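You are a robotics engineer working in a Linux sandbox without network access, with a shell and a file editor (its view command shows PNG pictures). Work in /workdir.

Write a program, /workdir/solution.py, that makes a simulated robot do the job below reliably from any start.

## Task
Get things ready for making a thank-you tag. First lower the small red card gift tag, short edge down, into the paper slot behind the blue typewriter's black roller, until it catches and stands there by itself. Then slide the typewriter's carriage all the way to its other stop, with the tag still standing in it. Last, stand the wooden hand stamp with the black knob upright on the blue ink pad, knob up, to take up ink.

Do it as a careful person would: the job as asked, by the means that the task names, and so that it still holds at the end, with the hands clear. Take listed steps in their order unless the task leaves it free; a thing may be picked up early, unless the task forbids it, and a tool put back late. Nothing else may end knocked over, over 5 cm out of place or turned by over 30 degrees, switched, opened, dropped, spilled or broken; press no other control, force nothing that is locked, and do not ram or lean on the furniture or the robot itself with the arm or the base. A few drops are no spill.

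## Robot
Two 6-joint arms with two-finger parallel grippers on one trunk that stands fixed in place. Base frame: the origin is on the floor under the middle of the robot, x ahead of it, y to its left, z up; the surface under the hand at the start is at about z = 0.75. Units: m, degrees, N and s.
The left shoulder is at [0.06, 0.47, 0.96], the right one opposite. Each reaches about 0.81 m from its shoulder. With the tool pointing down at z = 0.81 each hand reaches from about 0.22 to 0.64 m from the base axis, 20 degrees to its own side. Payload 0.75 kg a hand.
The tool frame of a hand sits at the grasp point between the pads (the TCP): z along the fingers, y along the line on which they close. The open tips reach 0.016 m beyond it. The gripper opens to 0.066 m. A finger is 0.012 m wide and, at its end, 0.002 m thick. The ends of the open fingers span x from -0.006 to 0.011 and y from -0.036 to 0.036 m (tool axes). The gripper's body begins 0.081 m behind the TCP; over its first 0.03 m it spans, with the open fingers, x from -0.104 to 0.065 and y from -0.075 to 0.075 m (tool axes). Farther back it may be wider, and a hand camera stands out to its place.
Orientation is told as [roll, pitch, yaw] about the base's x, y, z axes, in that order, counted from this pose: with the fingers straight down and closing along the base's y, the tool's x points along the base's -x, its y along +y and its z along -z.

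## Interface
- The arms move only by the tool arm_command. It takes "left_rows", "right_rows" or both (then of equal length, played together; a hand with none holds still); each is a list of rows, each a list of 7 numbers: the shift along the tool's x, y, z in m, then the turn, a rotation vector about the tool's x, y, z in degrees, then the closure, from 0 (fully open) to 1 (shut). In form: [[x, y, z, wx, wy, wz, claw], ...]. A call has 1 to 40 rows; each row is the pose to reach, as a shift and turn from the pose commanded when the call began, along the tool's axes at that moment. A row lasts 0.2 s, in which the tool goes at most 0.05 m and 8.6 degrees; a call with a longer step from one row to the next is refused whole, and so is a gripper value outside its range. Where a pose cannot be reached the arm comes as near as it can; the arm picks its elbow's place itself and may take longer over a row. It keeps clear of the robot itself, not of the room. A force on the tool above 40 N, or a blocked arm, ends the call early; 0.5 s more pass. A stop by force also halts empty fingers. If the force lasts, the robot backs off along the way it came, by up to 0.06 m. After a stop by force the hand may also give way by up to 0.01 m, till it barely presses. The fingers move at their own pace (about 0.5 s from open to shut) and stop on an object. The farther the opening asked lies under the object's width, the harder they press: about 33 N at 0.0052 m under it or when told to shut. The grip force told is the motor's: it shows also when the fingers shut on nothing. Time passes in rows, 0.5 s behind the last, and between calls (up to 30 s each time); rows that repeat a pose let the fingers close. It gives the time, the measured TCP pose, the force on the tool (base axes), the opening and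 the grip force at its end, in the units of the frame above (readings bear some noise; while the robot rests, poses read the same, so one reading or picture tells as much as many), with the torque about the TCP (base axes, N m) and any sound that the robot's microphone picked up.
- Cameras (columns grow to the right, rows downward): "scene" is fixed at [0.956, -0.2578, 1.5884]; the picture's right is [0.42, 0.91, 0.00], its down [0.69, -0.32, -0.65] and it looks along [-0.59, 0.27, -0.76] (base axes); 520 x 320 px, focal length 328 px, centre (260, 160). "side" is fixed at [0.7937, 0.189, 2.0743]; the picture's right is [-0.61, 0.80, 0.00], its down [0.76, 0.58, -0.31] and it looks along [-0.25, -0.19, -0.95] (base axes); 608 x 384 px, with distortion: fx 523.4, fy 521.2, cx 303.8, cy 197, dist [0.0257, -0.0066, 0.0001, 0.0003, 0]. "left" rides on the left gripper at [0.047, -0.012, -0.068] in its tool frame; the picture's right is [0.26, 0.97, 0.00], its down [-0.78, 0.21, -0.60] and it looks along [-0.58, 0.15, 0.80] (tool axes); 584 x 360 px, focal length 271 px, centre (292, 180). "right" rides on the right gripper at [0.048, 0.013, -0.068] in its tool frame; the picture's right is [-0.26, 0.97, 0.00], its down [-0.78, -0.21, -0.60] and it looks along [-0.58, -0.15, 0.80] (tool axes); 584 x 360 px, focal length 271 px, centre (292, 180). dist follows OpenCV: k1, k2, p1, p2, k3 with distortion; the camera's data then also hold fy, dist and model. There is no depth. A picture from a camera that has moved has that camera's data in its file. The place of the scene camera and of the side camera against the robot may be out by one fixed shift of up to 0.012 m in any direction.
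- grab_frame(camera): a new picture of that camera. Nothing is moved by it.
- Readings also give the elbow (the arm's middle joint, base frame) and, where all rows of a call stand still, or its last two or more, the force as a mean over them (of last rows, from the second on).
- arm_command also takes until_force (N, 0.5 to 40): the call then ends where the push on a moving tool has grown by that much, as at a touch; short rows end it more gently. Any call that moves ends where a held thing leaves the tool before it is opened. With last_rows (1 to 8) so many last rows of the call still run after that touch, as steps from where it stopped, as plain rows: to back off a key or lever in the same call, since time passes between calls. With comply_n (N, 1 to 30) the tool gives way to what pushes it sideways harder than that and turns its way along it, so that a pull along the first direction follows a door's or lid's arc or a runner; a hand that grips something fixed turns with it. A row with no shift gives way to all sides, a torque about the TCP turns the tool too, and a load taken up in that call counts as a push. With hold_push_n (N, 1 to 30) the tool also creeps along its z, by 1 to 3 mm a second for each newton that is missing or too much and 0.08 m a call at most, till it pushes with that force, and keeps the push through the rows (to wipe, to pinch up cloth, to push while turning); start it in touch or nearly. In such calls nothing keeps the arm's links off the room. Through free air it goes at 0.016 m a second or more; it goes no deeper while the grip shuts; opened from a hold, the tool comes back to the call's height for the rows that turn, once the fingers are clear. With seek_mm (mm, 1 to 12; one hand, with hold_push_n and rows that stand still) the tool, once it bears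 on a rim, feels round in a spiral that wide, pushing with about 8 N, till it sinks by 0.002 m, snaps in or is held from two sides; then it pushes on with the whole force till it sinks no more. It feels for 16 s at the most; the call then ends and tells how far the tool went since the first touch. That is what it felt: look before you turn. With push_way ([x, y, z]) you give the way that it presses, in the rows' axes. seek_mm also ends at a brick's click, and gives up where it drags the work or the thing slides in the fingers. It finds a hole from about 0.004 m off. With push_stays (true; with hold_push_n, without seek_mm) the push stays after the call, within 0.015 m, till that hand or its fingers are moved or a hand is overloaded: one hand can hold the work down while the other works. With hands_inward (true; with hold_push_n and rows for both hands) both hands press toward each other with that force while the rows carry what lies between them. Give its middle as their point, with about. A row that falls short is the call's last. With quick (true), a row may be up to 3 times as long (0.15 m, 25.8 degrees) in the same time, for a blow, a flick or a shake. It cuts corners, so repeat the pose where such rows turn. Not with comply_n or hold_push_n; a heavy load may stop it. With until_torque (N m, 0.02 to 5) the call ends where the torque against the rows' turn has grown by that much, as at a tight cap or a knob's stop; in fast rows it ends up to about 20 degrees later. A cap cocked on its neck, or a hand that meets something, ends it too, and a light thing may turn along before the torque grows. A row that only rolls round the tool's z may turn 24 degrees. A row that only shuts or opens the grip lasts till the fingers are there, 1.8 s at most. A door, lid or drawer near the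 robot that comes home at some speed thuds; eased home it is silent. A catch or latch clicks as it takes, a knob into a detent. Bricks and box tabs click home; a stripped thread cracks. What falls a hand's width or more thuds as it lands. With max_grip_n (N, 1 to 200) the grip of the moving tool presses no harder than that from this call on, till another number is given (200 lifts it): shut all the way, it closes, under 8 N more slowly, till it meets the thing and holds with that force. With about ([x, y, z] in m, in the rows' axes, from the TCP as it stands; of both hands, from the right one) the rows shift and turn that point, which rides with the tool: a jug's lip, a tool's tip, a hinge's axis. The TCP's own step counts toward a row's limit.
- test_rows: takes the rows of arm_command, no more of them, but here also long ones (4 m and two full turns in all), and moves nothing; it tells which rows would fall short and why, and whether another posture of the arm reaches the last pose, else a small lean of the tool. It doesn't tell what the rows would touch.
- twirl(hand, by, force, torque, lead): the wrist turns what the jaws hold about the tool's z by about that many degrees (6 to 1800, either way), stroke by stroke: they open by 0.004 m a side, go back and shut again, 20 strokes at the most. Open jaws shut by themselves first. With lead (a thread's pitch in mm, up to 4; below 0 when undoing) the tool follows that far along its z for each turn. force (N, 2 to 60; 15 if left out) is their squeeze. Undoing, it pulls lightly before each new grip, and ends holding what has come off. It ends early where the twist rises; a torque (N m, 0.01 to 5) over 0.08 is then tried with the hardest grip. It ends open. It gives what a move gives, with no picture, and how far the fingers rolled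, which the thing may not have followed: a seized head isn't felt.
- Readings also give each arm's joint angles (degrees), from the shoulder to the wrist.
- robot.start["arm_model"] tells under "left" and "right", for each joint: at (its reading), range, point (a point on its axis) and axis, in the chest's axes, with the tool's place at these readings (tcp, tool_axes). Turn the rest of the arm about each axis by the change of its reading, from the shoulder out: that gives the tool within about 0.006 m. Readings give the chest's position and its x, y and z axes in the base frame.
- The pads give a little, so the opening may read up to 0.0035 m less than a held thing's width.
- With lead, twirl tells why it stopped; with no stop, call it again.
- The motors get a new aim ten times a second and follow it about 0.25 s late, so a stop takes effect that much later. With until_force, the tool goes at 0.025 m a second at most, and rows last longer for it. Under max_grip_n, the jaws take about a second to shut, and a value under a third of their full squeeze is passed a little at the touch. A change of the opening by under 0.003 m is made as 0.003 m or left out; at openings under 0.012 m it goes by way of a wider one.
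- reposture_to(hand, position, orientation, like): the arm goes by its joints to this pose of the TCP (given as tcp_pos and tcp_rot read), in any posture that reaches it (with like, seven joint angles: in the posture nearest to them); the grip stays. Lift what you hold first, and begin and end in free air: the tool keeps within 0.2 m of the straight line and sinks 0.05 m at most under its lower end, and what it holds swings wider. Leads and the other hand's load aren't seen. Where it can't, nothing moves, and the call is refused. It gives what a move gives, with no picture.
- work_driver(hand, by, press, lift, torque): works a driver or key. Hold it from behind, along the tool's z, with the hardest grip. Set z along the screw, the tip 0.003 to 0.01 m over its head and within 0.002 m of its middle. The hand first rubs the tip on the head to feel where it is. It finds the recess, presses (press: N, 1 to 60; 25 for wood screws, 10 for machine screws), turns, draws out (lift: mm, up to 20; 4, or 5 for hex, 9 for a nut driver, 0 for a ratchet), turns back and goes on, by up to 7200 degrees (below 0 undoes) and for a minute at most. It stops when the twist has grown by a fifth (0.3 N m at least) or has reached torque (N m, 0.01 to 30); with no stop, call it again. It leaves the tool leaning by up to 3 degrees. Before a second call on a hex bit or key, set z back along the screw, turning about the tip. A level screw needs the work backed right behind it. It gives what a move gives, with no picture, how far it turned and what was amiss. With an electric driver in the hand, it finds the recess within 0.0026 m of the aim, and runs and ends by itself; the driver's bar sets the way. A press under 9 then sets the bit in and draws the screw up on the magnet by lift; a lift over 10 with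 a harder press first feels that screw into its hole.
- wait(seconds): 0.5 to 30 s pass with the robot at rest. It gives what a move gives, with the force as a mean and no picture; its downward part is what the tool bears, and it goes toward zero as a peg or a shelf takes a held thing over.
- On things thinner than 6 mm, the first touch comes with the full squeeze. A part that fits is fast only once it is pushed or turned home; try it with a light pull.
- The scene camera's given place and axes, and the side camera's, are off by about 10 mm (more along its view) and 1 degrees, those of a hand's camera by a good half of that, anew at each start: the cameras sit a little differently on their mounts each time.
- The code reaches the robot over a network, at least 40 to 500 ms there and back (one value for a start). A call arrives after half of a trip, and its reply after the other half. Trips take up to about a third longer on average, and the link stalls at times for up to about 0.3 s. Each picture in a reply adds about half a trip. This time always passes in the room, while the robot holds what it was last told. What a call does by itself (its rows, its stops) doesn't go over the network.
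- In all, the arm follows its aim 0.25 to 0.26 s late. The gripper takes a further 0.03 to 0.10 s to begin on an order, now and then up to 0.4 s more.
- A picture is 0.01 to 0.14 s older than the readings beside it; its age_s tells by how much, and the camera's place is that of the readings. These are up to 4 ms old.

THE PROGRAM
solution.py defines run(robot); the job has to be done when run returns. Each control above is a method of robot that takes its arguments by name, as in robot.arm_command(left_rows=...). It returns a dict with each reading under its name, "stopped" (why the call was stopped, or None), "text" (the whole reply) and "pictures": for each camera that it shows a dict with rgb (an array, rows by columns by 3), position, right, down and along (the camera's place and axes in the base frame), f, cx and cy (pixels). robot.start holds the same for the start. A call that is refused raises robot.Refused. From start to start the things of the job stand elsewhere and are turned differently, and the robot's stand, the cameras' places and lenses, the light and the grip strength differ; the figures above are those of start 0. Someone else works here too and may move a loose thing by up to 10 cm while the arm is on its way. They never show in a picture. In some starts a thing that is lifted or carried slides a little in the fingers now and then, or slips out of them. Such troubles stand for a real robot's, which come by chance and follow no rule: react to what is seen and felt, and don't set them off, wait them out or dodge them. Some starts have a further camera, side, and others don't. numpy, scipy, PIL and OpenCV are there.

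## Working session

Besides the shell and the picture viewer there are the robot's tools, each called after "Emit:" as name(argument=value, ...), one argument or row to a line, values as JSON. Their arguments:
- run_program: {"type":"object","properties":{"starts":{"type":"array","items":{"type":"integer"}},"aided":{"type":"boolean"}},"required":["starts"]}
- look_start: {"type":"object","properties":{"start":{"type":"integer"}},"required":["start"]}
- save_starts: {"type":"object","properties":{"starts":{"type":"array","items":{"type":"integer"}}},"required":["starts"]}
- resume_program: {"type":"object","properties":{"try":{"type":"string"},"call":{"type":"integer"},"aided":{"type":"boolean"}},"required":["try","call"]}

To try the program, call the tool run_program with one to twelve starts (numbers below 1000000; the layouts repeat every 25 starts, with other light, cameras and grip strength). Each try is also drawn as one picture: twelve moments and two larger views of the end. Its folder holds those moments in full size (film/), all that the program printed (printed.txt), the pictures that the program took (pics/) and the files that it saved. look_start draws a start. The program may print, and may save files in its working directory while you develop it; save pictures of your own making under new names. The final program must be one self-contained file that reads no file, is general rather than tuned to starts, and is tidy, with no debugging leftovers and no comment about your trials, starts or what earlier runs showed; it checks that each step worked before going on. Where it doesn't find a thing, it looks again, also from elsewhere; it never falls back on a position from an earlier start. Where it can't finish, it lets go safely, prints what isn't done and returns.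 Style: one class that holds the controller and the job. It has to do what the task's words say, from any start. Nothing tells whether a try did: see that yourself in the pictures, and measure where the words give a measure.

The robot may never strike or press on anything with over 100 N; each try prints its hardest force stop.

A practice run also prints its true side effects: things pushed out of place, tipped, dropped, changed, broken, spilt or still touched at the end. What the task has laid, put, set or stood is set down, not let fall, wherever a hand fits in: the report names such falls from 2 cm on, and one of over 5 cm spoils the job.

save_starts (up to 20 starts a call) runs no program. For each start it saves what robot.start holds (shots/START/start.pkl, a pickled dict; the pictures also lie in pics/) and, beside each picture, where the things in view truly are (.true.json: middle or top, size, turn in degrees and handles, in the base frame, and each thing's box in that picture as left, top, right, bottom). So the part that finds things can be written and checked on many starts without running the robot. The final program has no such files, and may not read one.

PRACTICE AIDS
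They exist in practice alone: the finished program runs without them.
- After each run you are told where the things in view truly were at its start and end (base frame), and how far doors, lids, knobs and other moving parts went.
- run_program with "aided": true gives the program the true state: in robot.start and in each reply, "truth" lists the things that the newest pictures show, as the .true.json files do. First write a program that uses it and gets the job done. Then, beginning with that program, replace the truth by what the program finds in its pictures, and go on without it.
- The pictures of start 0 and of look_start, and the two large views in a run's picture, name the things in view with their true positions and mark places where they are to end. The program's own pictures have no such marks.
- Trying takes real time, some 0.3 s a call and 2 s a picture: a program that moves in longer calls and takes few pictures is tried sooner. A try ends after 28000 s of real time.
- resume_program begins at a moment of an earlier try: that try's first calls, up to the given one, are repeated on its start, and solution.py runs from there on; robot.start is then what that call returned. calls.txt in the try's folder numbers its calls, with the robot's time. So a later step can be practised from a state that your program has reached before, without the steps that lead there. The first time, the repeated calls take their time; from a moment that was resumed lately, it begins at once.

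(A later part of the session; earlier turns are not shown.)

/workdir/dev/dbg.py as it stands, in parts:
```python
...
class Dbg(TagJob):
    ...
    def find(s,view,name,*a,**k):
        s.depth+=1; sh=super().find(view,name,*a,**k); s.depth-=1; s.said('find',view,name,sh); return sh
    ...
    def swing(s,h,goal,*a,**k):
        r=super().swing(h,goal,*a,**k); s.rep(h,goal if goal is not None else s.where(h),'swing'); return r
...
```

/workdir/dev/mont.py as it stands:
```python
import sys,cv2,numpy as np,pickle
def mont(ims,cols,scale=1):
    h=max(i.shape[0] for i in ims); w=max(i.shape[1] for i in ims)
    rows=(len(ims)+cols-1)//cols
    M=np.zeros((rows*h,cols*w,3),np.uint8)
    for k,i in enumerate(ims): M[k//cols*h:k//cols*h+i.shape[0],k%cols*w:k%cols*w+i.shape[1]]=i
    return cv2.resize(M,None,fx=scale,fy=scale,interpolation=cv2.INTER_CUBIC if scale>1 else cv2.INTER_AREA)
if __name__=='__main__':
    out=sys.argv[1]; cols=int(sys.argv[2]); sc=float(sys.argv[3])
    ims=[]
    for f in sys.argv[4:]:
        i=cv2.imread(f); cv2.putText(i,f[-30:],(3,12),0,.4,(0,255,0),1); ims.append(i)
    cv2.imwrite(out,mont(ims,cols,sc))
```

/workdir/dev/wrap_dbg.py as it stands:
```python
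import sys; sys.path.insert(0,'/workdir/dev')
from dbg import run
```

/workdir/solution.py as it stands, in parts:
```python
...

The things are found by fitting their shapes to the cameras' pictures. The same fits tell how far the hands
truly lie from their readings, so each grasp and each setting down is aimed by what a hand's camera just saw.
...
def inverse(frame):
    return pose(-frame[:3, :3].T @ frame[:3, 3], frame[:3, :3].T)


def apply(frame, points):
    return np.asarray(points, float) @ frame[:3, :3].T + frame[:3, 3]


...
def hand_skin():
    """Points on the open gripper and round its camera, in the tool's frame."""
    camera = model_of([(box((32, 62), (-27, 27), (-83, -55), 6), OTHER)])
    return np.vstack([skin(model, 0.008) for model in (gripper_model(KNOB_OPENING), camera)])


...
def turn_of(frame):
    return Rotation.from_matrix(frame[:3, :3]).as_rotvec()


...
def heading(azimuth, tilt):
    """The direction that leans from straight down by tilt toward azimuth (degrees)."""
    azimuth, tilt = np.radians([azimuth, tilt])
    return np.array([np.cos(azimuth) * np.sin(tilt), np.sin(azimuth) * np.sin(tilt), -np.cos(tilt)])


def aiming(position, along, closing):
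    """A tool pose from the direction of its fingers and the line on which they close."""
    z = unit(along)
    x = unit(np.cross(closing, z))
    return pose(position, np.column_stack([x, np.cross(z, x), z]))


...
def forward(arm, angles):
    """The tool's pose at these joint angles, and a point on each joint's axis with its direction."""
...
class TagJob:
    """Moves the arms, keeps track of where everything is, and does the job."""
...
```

Emit:
run_program(
  starts=[65,66,67],
)

```text
start 65: the program ran to its end; ended at 197 s after 121 calls; force stops 0; side effects: none; picture: runs/049_start65/film.png
truly, at the start (base frame, m): gift tag middle [0.53, -0.38, 0.819], turned -90.0 degrees; typewriter paper slot top [0.486, -0.1, 0.833], turned -90.0 degrees; typewriter carriage middle [0.469, -0.098, 0.846], slid to 0.0 (shut 0.0, open 0.09); thanks stamp middle [0.399, 0.128, 0.784], turned -46.0 degrees; blue ink pad middle [0.459, 0.344, 0.757], turned -80.0 degrees; digit 6 key middle [0.328, -0.1, 0.819], slid to -0.0 (shut 0.0, open 0.009); digit 7 key middle [0.328, -0.123, 0.819], slid to -0.0 (shut 0.0, open 0.009); digit 5 key middle [0.328, -0.078, 0.819], slid to -0.0 (shut 0.0, open 0.009); digit 8 key middle [0.328, -0.145, 0.819], slid to -0.0 (shut 0.0, open 0.009); digit 4 key middle [0.328, -0.055, 0.819], slid to -0.0 (shut 0.0, open 0.009); digit 9 key middle [0.328, -0.168, 0.819], slid to -0.0 (shut 0.0, open 0.009); letter y key middle [0.307, -0.111, 0.81], slid to -0.0 (shut 0.0, open 0.009); letter t key middle [0.307, -0.089, 0.81], slid to -0.0 (shut 0.0, open 0.009); letter u key middle [0.307, -0.134, 0.81], slid to -0.0 (shut 0.0, open 0.009); digit 3 key middle [0.328, -0.033, 0.819], slid to -0.0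 (shut 0.0, open 0.009); digit 0 key middle [0.328, -0.19, 0.819], slid to -0.0 (shut 0.0, open 0.009)
truly, at the end (base frame, m): gift tag middle [0.485, -0.013, 0.883], turned -90.0 degrees; typewriter paper slot top [0.486, -0.01, 0.833], turned -90.0 degrees; typewriter carriage middle [0.469, -0.008, 0.846], slid to 0.09 (shut 0.0, open 0.09); thanks stamp middle [0.461, 0.343, 0.799], turned -65.0 degrees; blue ink pad middle [0.459, 0.344, 0.757], turned -80.0 degrees; gum arabic pot middle [0.53, -0.38, 0.784], turned -90.0 degrees; digit 0 key middle [0.328, -0.19, 0.819], slid to -0.0 (shut 0.0, open 0.009); letter p key middle [0.307, -0.201, 0.81], slid to -0.0 (shut 0.0, open 0.009); digit 9 key middle [0.328, -0.168, 0.819], slid to -0.0 (shut 0.0, open 0.009); letter o key middle [0.307, -0.179, 0.81], slid to -0.0 (shut 0.0, open 0.009); letter l key middle [0.286, -0.19, 0.801], slid to -0.0 (shut 0.0, open 0.009); letter i key middle [0.307, -0.156, 0.81], slid to -0.0 (shut 0.0, open 0.009); digit 8 key middle [0.328, -0.145, 0.819], slid to -0.0 (shut 0.0, open 0.009); letter k key middle [0.286, -0.168, 0.801], slid to -0.0 (shut 0.0, open 0.009); letter u key middle [0.307, -0.134, 0.81], slid to -0.0 (shut 0.0, open 0.009); digit 7 key middle [0.328, -0.123, 0.819], slid to -0.0 (shut 0.0, open 0.009)
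truly, parts that move: typewriter carriage slides from 0 (shut) to 90 (open) mm: 0 at the start, 0 to 90 on the way, 90 at the end; digit 6 key slides from 0 (shut) to 9 (open) mm: -0 at the start, -0 to -0 on the way, -0 at the end; digit 7 key slides from 0 (shut) to 9 (open) mm: -0 at the start, -0 to -0 on the way, -0 at the end; digit 5 key slides from 0 (shut) to 9 (open) mm: -0 at the start, -0 to -0 on the way, -0 at the end; digit 8 key slides from 0 (shut) to 9 (open) mm: -0 at the start, -0 to -0 on the way, -0 at the end; digit 4 key slides from 0 (shut) to 9 (open) mm: -0 at the start, -0 to -0 on the way, -0 at the end; digit 9 key slides from 0 (shut) to 9 (open) mm: -0 at the start, -0 to -0 on the way, -0 at the end; letter y key slides from 0 (shut) to 9 (open) mm: -0 at the start, -0 to -0 on the way, -0 at the end
The job is done.

start 66: the program ran to its end; ended at 224 s after 126 calls; force stops 2, the hardest at 40 N; side effects: none; picture: runs/049_start66/film.png
truly, at the start (base frame, m): gift tag middle [0.53, -0.28, 0.819], turned -90.0 degrees; typewriter paper slot top [0.486, 0.0, 0.833], turned -90.0 degrees; typewriter carriage middle [0.469, 0.002, 0.846], slid to 0.0 (shut 0.0, open 0.09); thanks stamp middle [0.354, 0.318, 0.784], turned -176.0 degrees; blue ink pad middle [0.543, 0.318, 0.757], turned 10.0 degrees; digit 1 key middle [0.328, 0.112, 0.819], slid to -0.0 (shut 0.0, open 0.009); digit 2 key middle [0.328, 0.09, 0.819], slid to -0.0 (shut 0.0, open 0.009); digit 9 key middle [0.328, -0.068, 0.819], slid to -0.0 (shut 0.0, open 0.009); letter q key middle [0.307, 0.101, 0.81], slid to -0.0 (shut 0.0, open 0.009); digit 8 key middle [0.328, -0.045, 0.819], slid to -0.0 (shut 0.0, open 0.009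); digit 0 key middle [0.328, -0.09, 0.819], slid to -0.0 (shut 0.0, open 0.009); digit 7 key middle [0.328, -0.023, 0.819], slid to -0.0 (shut 0.0, open 0.009); letter i key middle [0.307, -0.056, 0.81], slid to -0.0 (shut 0.0, open 0.009); letter o key middle [0.307, -0.079, 0.81], slid to -0.0 (shut 0.0, open 0.009); digit 6 key middle [0.328, 0.0, 0.819], slid to -0.0 (shut 0.0, open 0.009); letter u key middle [0.307, -0.034, 0.81], slid to -0.0 (shut 0.0, open 0.009)
truly, at the end (base frame, m): gift tag middle [0.483, 0.084, 0.883], turned -90.0 degrees; typewriter paper slot top [0.486, 0.09, 0.833], turned -90.0 degrees; typewriter carriage middle [0.469, 0.092, 0.846], slid to 0.09 (shut 0.0, open 0.09); thanks stamp middle [0.544, 0.317, 0.799], turned -155.0 degrees; blue ink pad middle [0.544, 0.318, 0.757], turned 10.0 degrees; gum arabic pot middle [0.53, -0.28, 0.784], turned -89.0 degrees; digit 1 key middle [0.328, 0.113, 0.819], slid to -0.0 (shut 0.0, open 0.009); letter p key middle [0.307, -0.101, 0.81], slid to -0.0 (shut 0.0, open 0.009); digit 0 key middle [0.328, -0.09, 0.819], slid to -0.0 (shut 0.0, open 0.009); letter q key middle [0.307, 0.101, 0.81], slid to -0.0 (shut 0.0, open 0.009); digit 2 key middle [0.328, 0.09, 0.819], slid to -0.0 (shut 0.0, open 0.009); letter l key middle [0.286, -0.09, 0.801], slid to -0.0 (shut 0.0, open 0.009); letter o key middle [0.307, -0.079, 0.81], slid to -0.0 (shut 0.0, open 0.009); digit 9 key middle [0.328, -0.067, 0.819], slid to -0.0 (shut 0.0, open 0.009); letter a key middle [0.286, 0.09, 0.801], slid to -0.0 (shut 0.0, open 0.009); letter w key middle [0.307, 0.079, 0.81], slid to -0.0 (shut 0.0, open 0.009)
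truly, parts that move: typewriter carriage slides from 0 (shut) to 90 (open) mm: 0 at the start, 0 to 90 on the way, 90 at the end; digit 1 key slides from 0 (shut) to 9 (open) mm: -0 at the start, -0 to -0 on the way, -0 at the end; digit 2 key slides from 0 (shut) to 9 (open) mm: -0 at the start, -0 to -0 on the way, -0 at the end; digit 9 key slides from 0 (shut) to 9 (open) mm: -0 at the start, -0 to -0 on the way, -0 at the end; letter q key slides from 0 (shut) to 9 (open) mm: -0 at the start, -0 to -0 on the way, -0 at the end; digit 8 key slides from 0 (shut) to 9 (open) mm: -0 at the start, -0 to -0 on the way, -0 at the end; digit 0 key slides from 0 (shut) to 9 (open) mm: -0 at the start, -0 to -0 on the way, -0 at the end; digit 7 key slides from 0 (shut) to 9 (open) mm: -0 at the start, -0 to -0 on the way, -0 at the end
The job is done.

start 67: the program ran to its end; ended at 187 s after 124 calls; force stops 0; side effects: none; picture: runs/049_start67/film.png
truly, at the start (base frame, m): gift tag middle [0.53, -0.33, 0.819], turned -90.0 degrees; typewriter paper slot top [0.486, -0.05, 0.833], turned -90.0 degrees; typewriter carriage middle [0.469, -0.048, 0.846], slid to 0.0 (shut 0.0, open 0.09); thanks stamp middle [0.375, 0.166, 0.784], turned -95.0 degrees; blue ink pad middle [0.542, 0.346, 0.757], turned -77.0 degrees; digit 9 key middle [0.328, -0.118, 0.819], slid to -0.0 (shut 0.0, open 0.009); digit 8 key middle [0.328, -0.095, 0.819], slid to -0.0 (shut 0.0, open 0.009); digit 0 key middle [0.328, -0.14, 0.819], slid to -0.0 (shut 0.0, open 0.009); digit 1 key middle [0.328, 0.062, 0.819], slid to -0.0 (shut 0.0, open 0.009); digit 4 key middle [0.328, -0.005, 0.819], slid to -0.0 (shut 0.0, open 0.009); digit 2 key middle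 [0.328, 0.04, 0.819], slid to -0.0 (shut 0.0, open 0.009); letter q key middle [0.307, 0.051, 0.81], slid to -0.0 (shut 0.0, open 0.009); digit 3 key middle [0.328, 0.017, 0.819], slid to -0.0 (shut 0.0, open 0.009); letter w key middle [0.307, 0.029, 0.81], slid to -0.0 (shut 0.0, open 0.009); typewriter middle [0.365, -0.05, 0.796], turned -90.0 degrees; letter a key middle [0.286, 0.04, 0.801], slid to -0.0 (shut 0.0, open 0.009)
truly, at the end (base frame, m): gift tag middle [0.483, 0.035, 0.883], turned -90.0 degrees; typewriter paper slot top [0.486, 0.04, 0.833], turned -90.0 degrees; typewriter carriage middle [0.469, 0.042, 0.846], slid to 0.09 (shut 0.0, open 0.09); thanks stamp middle [0.545, 0.344, 0.799], turned -61.0 degrees; blue ink pad middle [0.542, 0.346, 0.757], turned -76.0 degrees; gum arabic pot middle [0.53, -0.33, 0.784], turned -90.0 degrees; letter p key middle [0.307, -0.151, 0.81], slid to -0.0 (shut 0.0, open 0.009); digit 0 key middle [0.328, -0.14, 0.819], slid to -0.0 (shut 0.0, open 0.009); letter o key middle [0.307, -0.129, 0.81], slid to -0.0 (shut 0.0, open 0.009); digit 9 key middle [0.328, -0.118, 0.819], slid to -0.0 (shut 0.0, open 0.009); letter l key middle [0.286, -0.14, 0.801], slid to -0.0 (shut 0.0, open 0.009); letter i key middle [0.307, -0.106, 0.81], slid to -0.0 (shut 0.0, open 0.009); letter k key middle [0.286, -0.118, 0.801], slid to -0.0 (shut 0.0, open 0.009); digit 8 key middle [0.328, -0.095, 0.819], slid to -0.0 (shut 0.0, open 0.009); letter j key middle [0.286, -0.095, 0.801], slid to -0.0 (shut 0.0, open 0.009); letter u key middle [0.307, -0.084, 0.81], slid to -0.0 (shut 0.0, open 0.009)
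truly, parts that move: typewriter carriage slides from 0 (shut) to 90 (open) mm: 0 at the start, 0 to 90 on the way, 90 at the end; digit 9 key slides from 0 (shut) to 9 (open) mm: -0 at the start, -0 to -0 on the way, -0 at the end; digit 8 key slides from 0 (shut) to 9 (open) mm: -0 at the start, -0 to -0 on the way, -0 at the end; digit 0 key slides from 0 (shut) to 9 (open) mm: -0 at the start, -0 to -0 on the way, -0 at the end; digit 1 key slides from 0 (shut) to 9 (open) mm: -0 at the start, -0 to -0 on the way, -0 at the end; digit 4 key slides from 0 (shut) to 9 (open) mm: -0 at the start, -0 to -0 on the way, -0 at the end; digit 2 key slides from 0 (shut) to 9 (open) mm: -0 at the start, -0 to -0 on the way, -0 at the end; letter q key slides from 0 (shut) to 9 (open) mm: -0 at the start, -0 to -0 on the way, -0 at the end
The job is done.
```

```bash
cd /workdir && ls runs/048_start50 | head -80 | tr '\n' ' '; python dev/mont.py /tmp/m.png 2 1.6 runs/048_start50/film/$(ls runs/048_start50/film | sed -n 6p) start0/pics/000_scene.png start0/pics/000_side.png runs/048_start50/v10.jpg 2>&1 | tail -3; ls runs/048_start50/film; grep -rl "robot's body" runs/*/log.txt
```

```text
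calls.txt film film.png log.txt pics printed.txt solution.py v01.jpg v02.jpg v03.jpg v04.jpg v05.jpg v06.jpg v07.jpg v08.jpg v09.jpg v10.jpg v11.jpg v12.jpg v13.jpg v14.jpg v15.jpg v16.jpg v17.jpg v18.jpg v19.jpg v20.jpg v21.jpg v22.jpg v23.jpg v24.jpg v25.jpg v26.jpg v27.jpg v28.jpg v29.jpg v30.jpg v31.jpg v32.jpg v33.jpg v34.jpg v35.jpg v36.jpg v37.jpg v38.jpg v39.jpg v40.jpg v41.jpg v42.jpg v43.jpg v44.jpg v45.jpg v46.jpg v47.jpg v48.jpg v49.jpg v50.jpg v51.jpg v52.jpg v53.jpg v54.jpg v55.jpg v56.jpg views.pkl 00_158s.png
01_178s.png
02_195s.png
03_217s.png
04_248s.png
05_272s.png
06_318s.png
07_345s.png
08_386s.png
09_416s.png
10_440s.png
11_482s.png
runs/048_start50/log.txt
```

View /tmp/m.png

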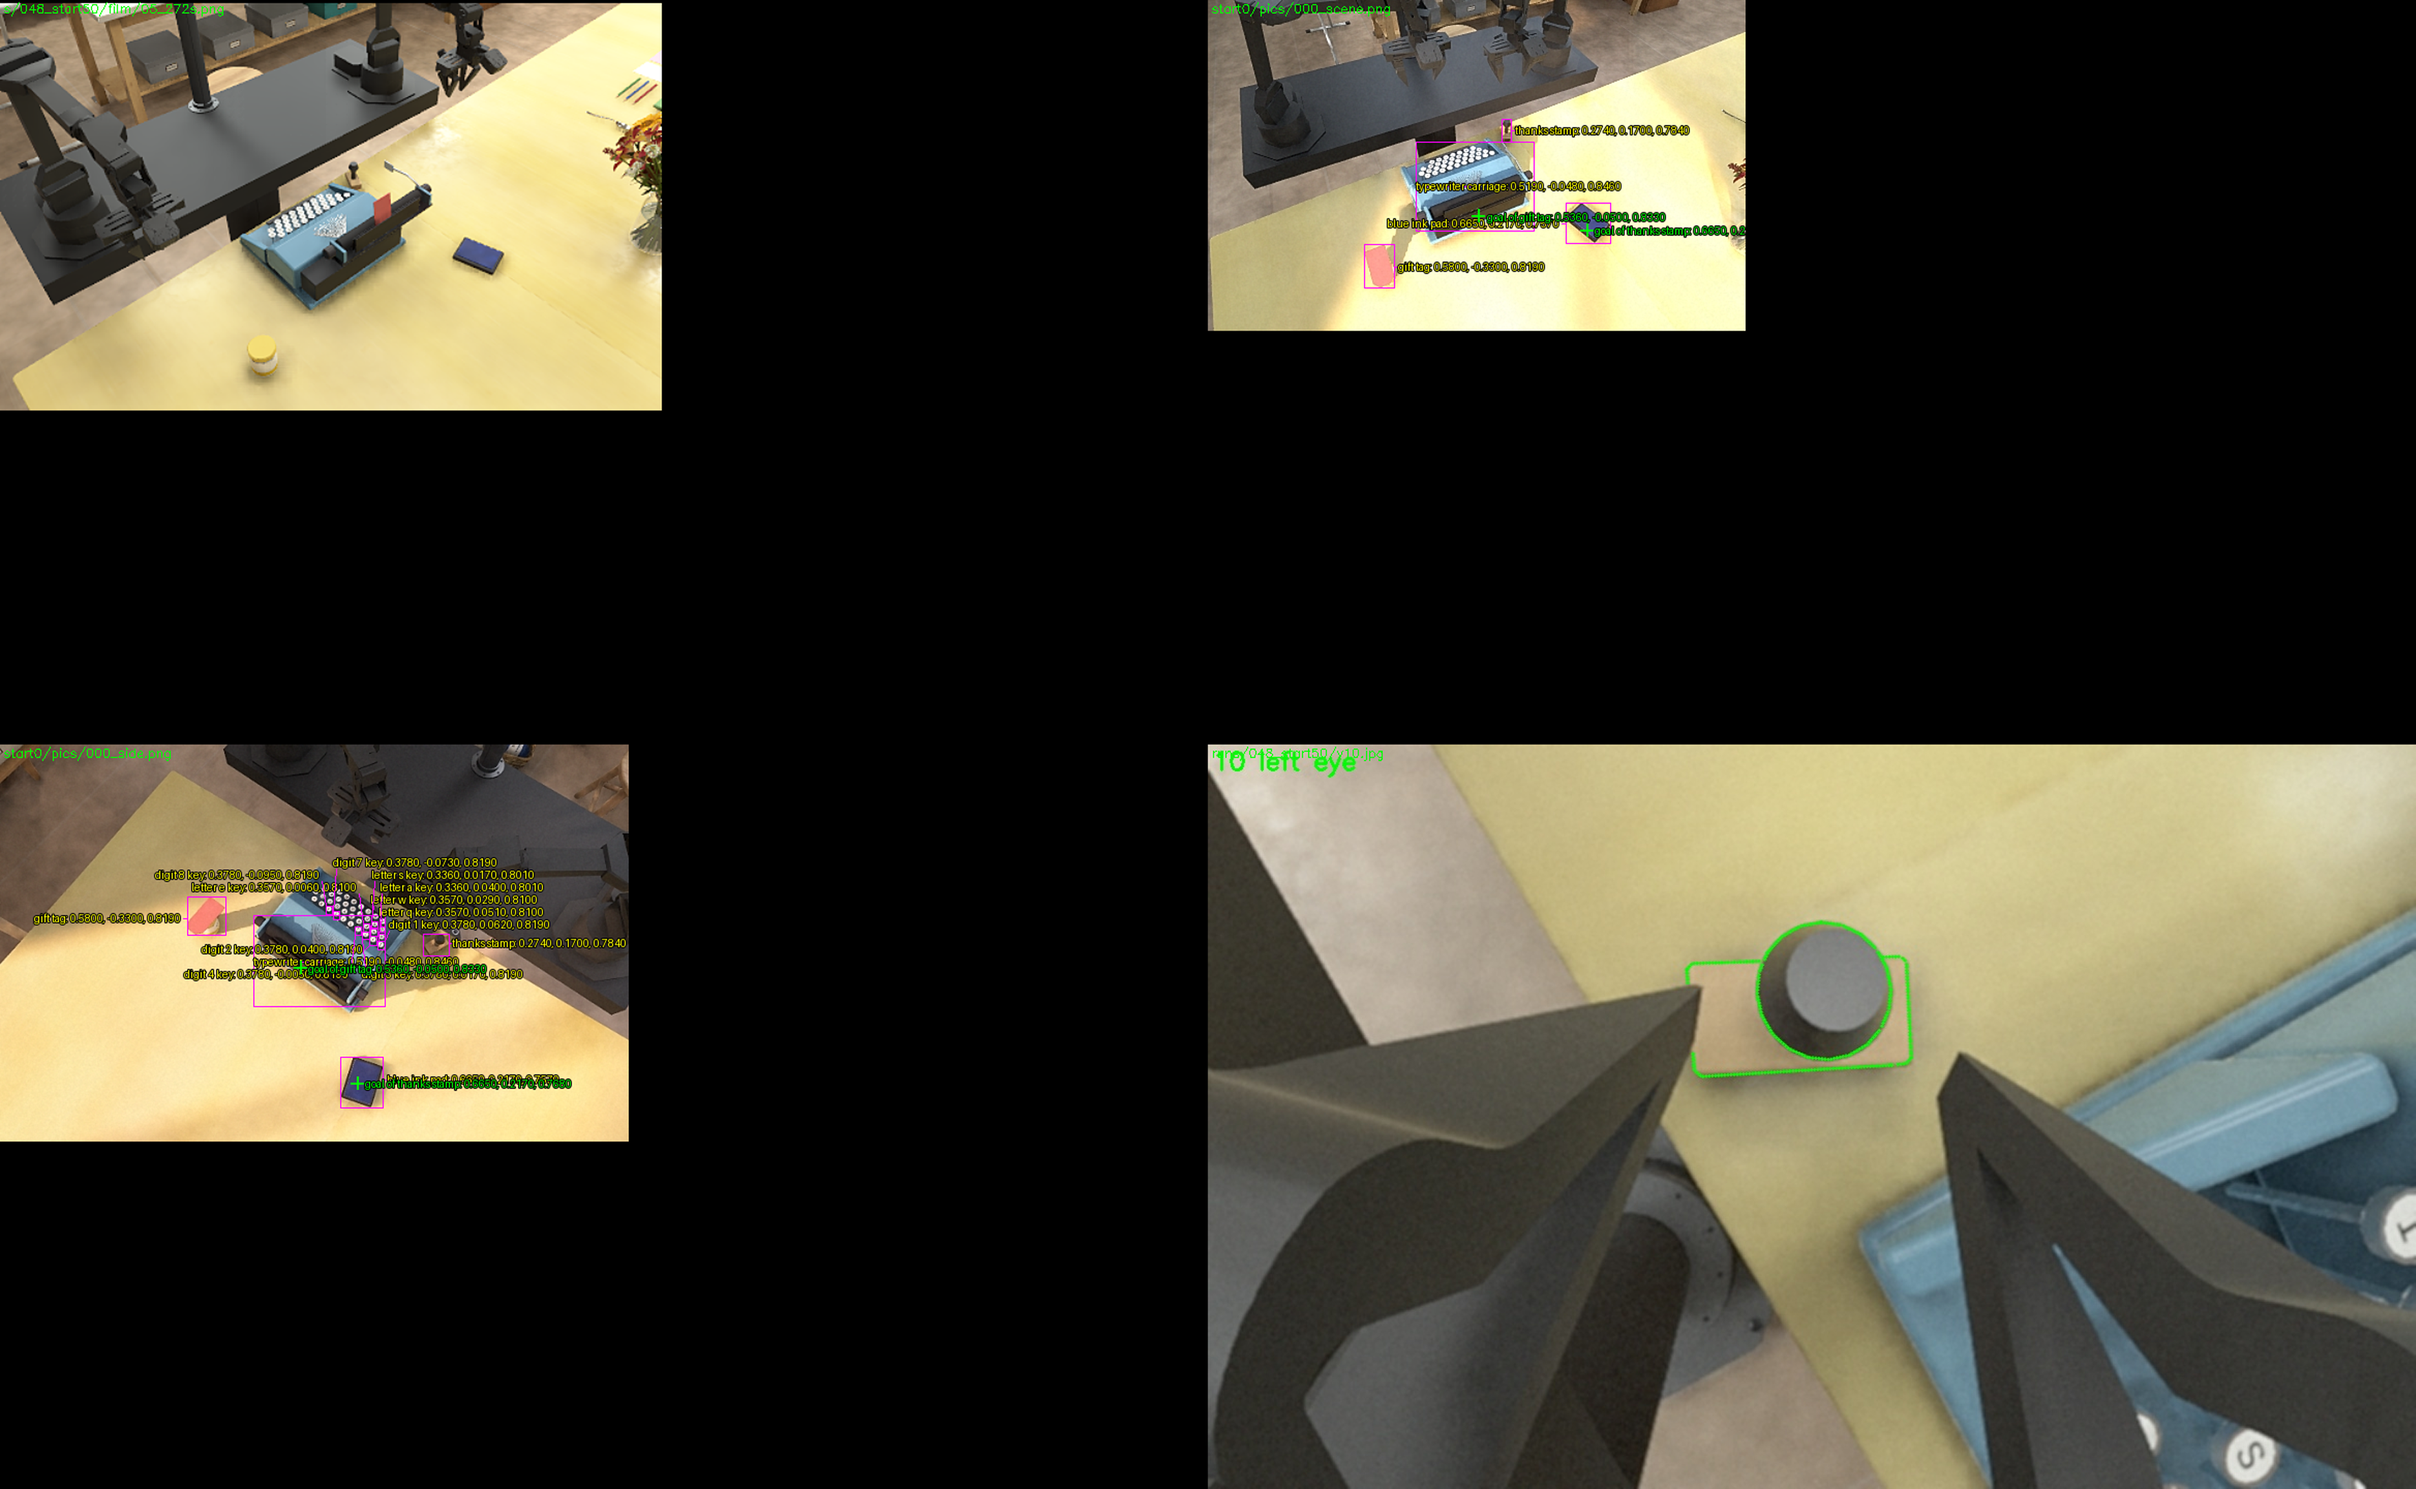

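```bash
cd /workdir && cat > dev/x_body.py <<'EOF'
from dbg import *
def run(robot):
    j=TagJob(robot); arm=j.arms['left']
    j.swing('left',aiming((0.34,0.2,1.0),heading(0,0),(0,1,0)))
    def test(goals):
        o=inverse(forward(arm,arm.aim)[0]); rows=[]
        for g in goals:
            fr=o@g; rows.append(np.r_[fr[:3,3],np.degrees(turn_of(fr)),0.33].tolist())
        r=robot.test_rows(left_rows=rows); return r
    r=test([aiming((0.34,0.2,0.81),heading(0,0),(0,1,0))]); print({k:v for k,v in r.items() if k!='pictures'})
    for az,tilt,cl in ((0,0,(0,1,0)),(0,0,(1,0,0)),(0,0,(-1,0,0)),(0,35,(0,1,0)),(50,35,heading(140,90))):
        for z in (0.78,0.805,0.83,0.86,0.9):
            gs=[aiming((x,0.2,z),heading(az,tilt),cl) for x in np.arange(0.34,0.14,-0.005)]
            r=test(gs); t=r['text']
            import re
            m=re.search(r'row (\d+)',t); k=int(m.group(1))-1 if m else None
            if k is not None:
                P=apply(gs[k],hand_skin())
                print(az,tilt,np.round(cl,1),z,'x',round(gs[k][0,3],3),[ (h,round(P[P[:,2]<h][:,0].min(),3)) for h in (0.85,0.87,0.89,0.91) if (P[:,2]<h).any()],t[t.find('row'):][:0],'body' in t, t[:90].replace('\n',' '))
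            else: print(az,tilt,z,'free')
EOF
printf "import sys; sys.path.insert(0,'/workdir/dev')\nfrom x_body import run\n" > solution.py; cat solution.py
```

```text
import sys; sys.path.insert(0,'/workdir/dev')
from x_body import run
```

Emit:
run_program(
  starts=[0],
)

```text
start 0: the program ran to its end; ended at 3 s after 27 calls; force stops 0; side effects: typewriter carriage was not taken as far as it goes; picture: runs/050_start0/film.png
truly, at the start (base frame, m): gift tag middle [0.58, -0.33, 0.819], turned -90.0 degrees; typewriter paper slot top [0.536, -0.05, 0.833], turned -90.0 degrees; typewriter carriage middle [0.519, -0.048, 0.846], slid to 0.0 (shut 0.0, open 0.09); thanks stamp middle [0.274, 0.17, 0.784], turned 156.0 degrees; blue ink pad middle [0.665, 0.217, 0.757], turned 18.0 degrees; digit 1 key middle [0.378, 0.062, 0.819], slid to -0.0 (shut 0.0, open 0.009); digit 2 key middle [0.378, 0.04, 0.819], slid to -0.0 (shut 0.0, open 0.009); letter q key middle [0.357, 0.051, 0.81], slid to -0.0 (shut 0.0, open 0.009); letter w key middle [0.357, 0.029, 0.81], slid to -0.0 (shut 0.0, open 0.009); digit 3 key middle [0.378, 0.017, 0.819], slid to -0.0 (shut 0.0, open 0.009); letter a key middle [0.336, 0.04, 0.801], slid to -0.0 (shut 0.0, open 0.009); letter e key middle [0.357, 0.006, 0.81], slid to -0.0 (shut 0.0, open 0.009); letter s key middle [0.336, 0.017, 0.801], slid to -0.0 (shut 0.0, open 0.009); digit 4 key middle [0.378, -0.005, 0.819], slid to -0.0 (shut 0.0, open 0.009); digit 8 key middle [0.378, -0.095, 0.819], slid to -0.0 (shut 0.0, open 0.009); digit 7 key middle [0.378, -0.073, 0.819], slid to -0.0 (shut 0.0, open 0.009)
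truly, at the end (base frame, m): gift tag middle [0.58, -0.33, 0.819], turned -90.0 degrees; typewriter paper slot top [0.536, -0.05, 0.833], turned -90.0 degrees; typewriter carriage middle [0.519, -0.048, 0.846], slid to 0.0 (shut 0.0, open 0.09); thanks stamp middle [0.274, 0.17, 0.784], turned 156.0 degrees; blue ink pad middle [0.665, 0.217, 0.757], turned 18.0 degrees; digit 1 key middle [0.378, 0.062, 0.819], slid to -0.0 (shut 0.0, open 0.009); letter q key middle [0.357, 0.051, 0.81], slid to -0.0 (shut 0.0, open 0.009); digit 2 key middle [0.378, 0.04, 0.819], slid to -0.0 (shut 0.0, open 0.009); letter a key middle [0.336, 0.04, 0.801], slid to -0.0 (shut 0.0, open 0.009); letter w key middle [0.357, 0.029, 0.81], slid to -0.0 (shut 0.0, open 0.009); digit 3 key middle [0.378, 0.017, 0.819], slid to -0.0 (shut 0.0, open 0.009); letter s key middle [0.336, 0.017, 0.801], slid to -0.0 (shut 0.0, open 0.009); letter z key middle [0.315, 0.029, 0.792], slid to -0.0 (shut 0.0, open 0.009); letter e key middle [0.357, 0.006, 0.81], slid to -0.0 (shut 0.0, open 0.009); digit 4 key middle [0.378, -0.005, 0.819], slid to -0.0 (shut 0.0, open 0.009); digit 8 key middle [0.378, -0.095, 0.819], slid to -0.0 (shut 0.0, open 0.009)
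truly, parts that move: typewriter carriage slides from 0 (shut) to 90 (open) mm: 0 at the start, 0 to 0 on the way, 0 at the end; digit 1 key slides from 0 (shut) to 9 (open) mm: -0 at the start, -0 to -0 on the way, -0 at the end; digit 2 key slides from 0 (shut) to 9 (open) mm: -0 at the start, -0 to -0 on the way, -0 at the end; letter q key slides from 0 (shut) to 9 (open) mm: -0 at the start, -0 to -0 on the way, -0 at the end; letter w key slides from 0 (shut) to 9 (open) mm: -0 at the start, -0 to -0 on the way, -0 at the end; digit 3 key slides from 0 (shut) to 9 (open) mm: -0 at the start, -0 to -0 on the way, -0 at the end; letter a key slides from 0 (shut) to 9 (open) mm: -0 at the start, -0 to -0 on the way, -0 at the end; letter e key slides from 0 (shut) to 9 (open) mm: -0 at the start, -0 to -0 on the way, -0 at the end
, 30, 31, 32, 33, 34, 35, 36, 37
0 0 [1 0 0] 0.83 x 0.215 [(0.85, np.float64(0.178)), (0.87, np.float64(0.172)), (0.89, np.float64(0.169)), (0.91, np.float64(0.169))]  True left hand would fall short: row 26, 27, 28, 29, 30, 31, 32, 33, 34, 35, 36, 37, 38, 39, 40
0 0 0.86 free
0 0 0.9 free
0 0 [-1  0  0] 0.78 x 0.23 [(0.85, np.float64(0.184)), (0.87, np.float64(0.155)), (0.89, np.float64(0.155)), (0.91, np.float64(0.155))]  True left hand would fall short: row 23, 24, 25, 26, 27, 28, 29, 30, 31, 32, 33, 34, 35, 36, 37
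0 0 [-1  0  0] 0.805 x 0.225 [(0.85, np.float64(0.179)), (0.87, np.float64(0.179)), (0.89, np.float64(0.15)), (0.91, np.float64(0.15))]  True left hand would fall short: row 24, 25, 26, 27, 28, 29, 30, 31, 32, 33, 34, 35, 36, 37, 38
0 0 [-1  0  0] 0.83 x 0.215 [(0.85, np.float64(0.178)), (0.87, np.float64(0.172)), (0.89, np.float64(0.169)), (0.91, np.float64(0.169))]  True left hand would fall short: row 26, 27, 28, 29, 30, 31, 32, 33, 34, 35, 36, 37, 38, 39, 40
0 0 0.86 free
0 0 0.9 free
0 35 [0 1 0] 0.78 x 0.275 [(0.85, np.float64(0.155)), (0.87, np.float64(0.139)), (0.89, np.float64(0.126)), (0.91, np.float64(0.113))]  True left hand would fall short: row 14, 15, 16, 17, 18, 19, 20, 21, 22, 23, 24, 25, 26, 27, 28
0 35 [0 1 0] 0.805 x 0.27 [(0.85, np.float64(0.151)), (0.87, np.float64(0.151)), (0.89, np.float64(0.137)), (0.91, np.float64(0.124))]  True left hand would fall short: row 15, 16, 17, 18, 19, 20, 21, 22, 23, 24, 25, 26, 27, 28, 29
0 35 [0 1 0] 0.83 x 0.195 [(0.85, np.float64(0.109)), (0.87, np.float64(0.076)), (0.89, np.float64(0.076)), (0.91, np.float64(0.068))]  True left hand would fall short: row 30, 31, 32, 33, 34, 35, 36, 37, 38, 39, 40 (row 30: the ar
0 35 0.86 free
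0 35 0.9 free
50 35 [-0.8  0.6 -0. ] 0.78 x 0.265 [(0.85, np.float64(0.132)), (0.87, np.float64(0.132)), (0.89, np.float64(0.132)), (0.91, np.float64(0.126))]  True left hand would fall short: row 16, 17, 18, 19, 20, 21, 22, 23, 24, 25, 26, 27, 28, 29, 30
50 35 [-0.8  0.6 -0. ] 0.805 x 0.25 [(0.85, np.float64(0.124)), (0.87, np.float64(0.117)), (0.89, np.float64(0.117)), (0.91, np.float64(0.117))]  True left hand would fall short: row 19, 20, 21, 22, 23, 24, 25, 26, 27, 28, 29, 30, 31, 32, 33
50 35 [-0.8  0.6 -0. ] 0.83 x 0.225 [(0.85, np.float64(0.152)), (0.87, np.float64(0.099)), (0.89, np.float64(0.092)), (0.91, np.float64(0.092))]  True left hand would fall short: row 24, 25, 26, 27, 28, 29, 30, 31, 32, 33, 34, 35, 36, 37, 38
50 35 0.86 free
50 35 0.9 free
```

```bash
cd /workdir && cp dev/wrap_dbg.py solution.py && grep -E "haul|relax|r grip" runs/048_start50/log.txt | cut -c1-230 | head -40; cat dev/hauls.py; python dev/hauls.py 046 | cut -c1-220
```

```text
r relax   501  -133   846 | e  -0.0  -0.0  -0.0 0.1 | q    26    36    88    50    43    77 | lag  0.03  1.09  0.35 -0.27 -0.02  0.18 | F    -0    -1    -6  t 174 
r grip 0.035 0.035 0.1 F     5     1    -5 
r grip 0.045 0.045 0.0 F     4     1     1 
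r grip 0 0.0254 20.1 F   -12    -7     5 
r haul   499  -109   854 | e   0.5 -22.9  -0.0 0.6 | q    26    35    90    54    42    74 | lag  0.00  0.00  0.00  0.00  0.00  0.00 | F     6     2     1 M -0.14 -0.31 -0.25 t 200 stopped in row 7 (right hand): the force on the t
r haul   499   -96   854 | e   0.7 -32.7   0.0 1.4 | q    27    35    89    52    42    76 | lag  0.00  0.00  0.00  0.00  0.00  0.00 | F     6     4     0 M -0.07 -0.44 -0.40 t 202 stopped in row 8 (right hand): the force on the t
r haul   499   -92   854 | e   0.7 -34.7   0.4 1.8 | q    27    35    89    51    42    77 | lag  0.00  0.00  0.00  0.00  0.00  0.00 | F     5     2     2 M -0.11 -0.39 -0.35 t 204 stopped in row 7 (right hand): the force on the t
r haul   499   -91   854 | e   0.7 -34.5   0.4 2.3 | q    27    35    88    50    42    78 | lag  0.00  0.00  0.00  0.00  0.00  0.00 | F     6     4     2 M -0.03 -0.43 -0.34 t 206 stopped in row 7 (right hand): the force on the t
r haul   499   -90   854 | e   0.8 -32.9   0.4 2.4 | q    27    35    88    50    42    79 | lag  0.00  0.00  0.00  0.00  0.00  0.00 | F     7     4     0 M  0.00 -0.46 -0.38 t 208 stopped in row 8 (right hand): the force on the t
r haul   499   -87   854 | e   0.8 -33.9   0.2 2.6 | q    28    35    87    49    42    79 | lag  0.00  0.00  0.00  0.00  0.00  0.00 | F     4     2     2 M -0.09 -0.47 -0.35 t 210 stopped in row 8 (right hand): the force on the t
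r haul   499   -87   854 | e   0.6 -31.7   0.1 2.8 | q    28    35    87    49    42    80 | lag  0.00  0.00  0.00  0.00  0.00  0.00 | F     7     4     2 M -0.08 -0.40 -0.34 t 212 stopped in row 8 (right hand): the force on the t
r haul   499   -87   854 | e   0.4 -30.0   0.1 2.8 | q    28    36    87    49    42    80 | lag  0.00  0.00  0.00  0.00  0.00  0.00 | F     4     2     1 M -0.10 -0.43 -0.34 t 215 stopped in row 8 (right hand): the force on the t
r haul   499   -87   854 | e   0.4 -28.6   0.3 2.8 | q    28    36    87    49    42    81 | lag  0.00  0.00  0.00  0.00  0.00  0.00 | F     6     3     1 M -0.12 -0.45 -0.35 t 217 stopped in row 8 (right hand): the force on the t
r haul   499   -87   854 | e   0.6 -25.8   0.1 2.7 | q    29    36    86    49    42    81 | lag  0.00  0.00  0.00  0.00  0.00  0.00 | F     6     4     1 M -0.07 -0.43 -0.35 t 219 stopped in row 8 (right hand): the force on the t
r haul   499   -87   854 | e   0.4 -21.8   0.2 2.5 | q    29    36    86    49    42    81 | lag  0.00  0.00  0.00  0.00  0.00  0.00 | F     6     4     3 M -0.03 -0.44 -0.42 t 222 stopped in row 10 (right hand): the force on the 
r haul   499   -87   854 | e   0.2 -20.3   0.1 2.5 | q    29    36    86    49    42    81 | lag  0.00  0.00  0.00  0.00  0.00  0.00 | F     2     1     0 M -0.01 -0.53 -0.35 t 224 stopped in row 9 (right hand): the force on the t
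r haul   499   -87   854 | e   0.6 -18.7  -0.1 2.4 | q    29    36    85    49    42    81 | lag  0.00  0.00  0.00  0.00  0.00  0.00 | F     2     1     3 M  0.00 -0.57 -0.43 t 226 stopped in row 8 (right hand): the force on the t
r haul   499   -87   854 | e   0.2 -13.7  -0.3 2.1 | q    30    37    85    49    41    81 | lag  0.00  0.00  0.00  0.00  0.00  0.00 | F     6     5     2 M -0.01 -0.47 -0.35 t 229 stopped in row 10 (right hand): the force on the 
r haul   499   -86   854 | e   0.4 -13.8  -0.2 1.9 | q    30    37    85    49    41    81 | lag  0.00  0.00  0.00  0.00  0.00  0.00 | F     1    -0     2 M -0.02 -0.52 -0.37 t 232 stopped in row 10 (right hand): the force on the 
r relax   499  -100   854 | e  -0.2  -0.0   0.1 0.1 | q    30    37    85    49    41    81 | lag  0.02  0.86  0.21 -0.24  0.07  0.26 | F    -4    -2    -5  t 233 
r grip 0.035 0.0355 0.0 F     1    -0    -4 
import sys,glob,re
rows=[]
for run in sorted(sum([glob.glob('/workdir/runs/'+p+'*') for p in sys.argv[1:]],[])):
    try: L=open(run+'/log.txt').read().split('\n')
    except: continue
    s=int(run.split('start')[1]); out=[]
    for l in L:
        if l.startswith('r haul'):
            p=l.split('|'); e=p[1].split()[1:4]; F=p[4].split()[1:4]; lag=p[3].split()[1]
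            out.append(('STOP' if 'stopped' in l else f'{F[0]},{F[1]},{F[2]}')+f'({float(e[1]):.0f})')
    if out: rows.append((s%25,s,run.split('/')[-1][:3],' '.join(out[:7])))
for r in sorted(rows): print(*r)
0 50 046 -2,-20,8(-7) -6,-22,8(-6) -3,-20,9(-5) 6,-17,9(-5) STOP(-7)
9 59 046 -2,-11,2(3) 1,-11,3(2) -2,-11,3(2) 3,-13,6(1) 5,-17,10(-3)
10 60 046 0,-12,2(2) 1,-11,2(2) 3,-10,3(2) -1,-15,7(-1) STOP(-4) STOP(-7)
11 61 046 STOP(-18) -7,-20,1(-7) -7,-19,1(-5) -5,-18,1(-6) STOP(-9) STOP(-9) STOP(-11)
12 62 046 3,-10,2(2) 4,-9,3(3) 5,-9,2(2) 0,-14,3(0) -4,-20,7(-2)
13 63 046 8,-8,3(1) 5,-9,3(1) 10,-8,4(1) 10,-7,6(-0) 1,-13,6(-2) STOP(-5)
14 64 046 -5,-17,4(-3) 0,-13,3(-1) 5,-12,6(-2) 2,-15,9(-1) -0,-19,10(-4)
18 68 046 12,-7,2(6) 8,-8,2(4) 2,-10,3(4) 1,-15,7(0) STOP(-3)
```

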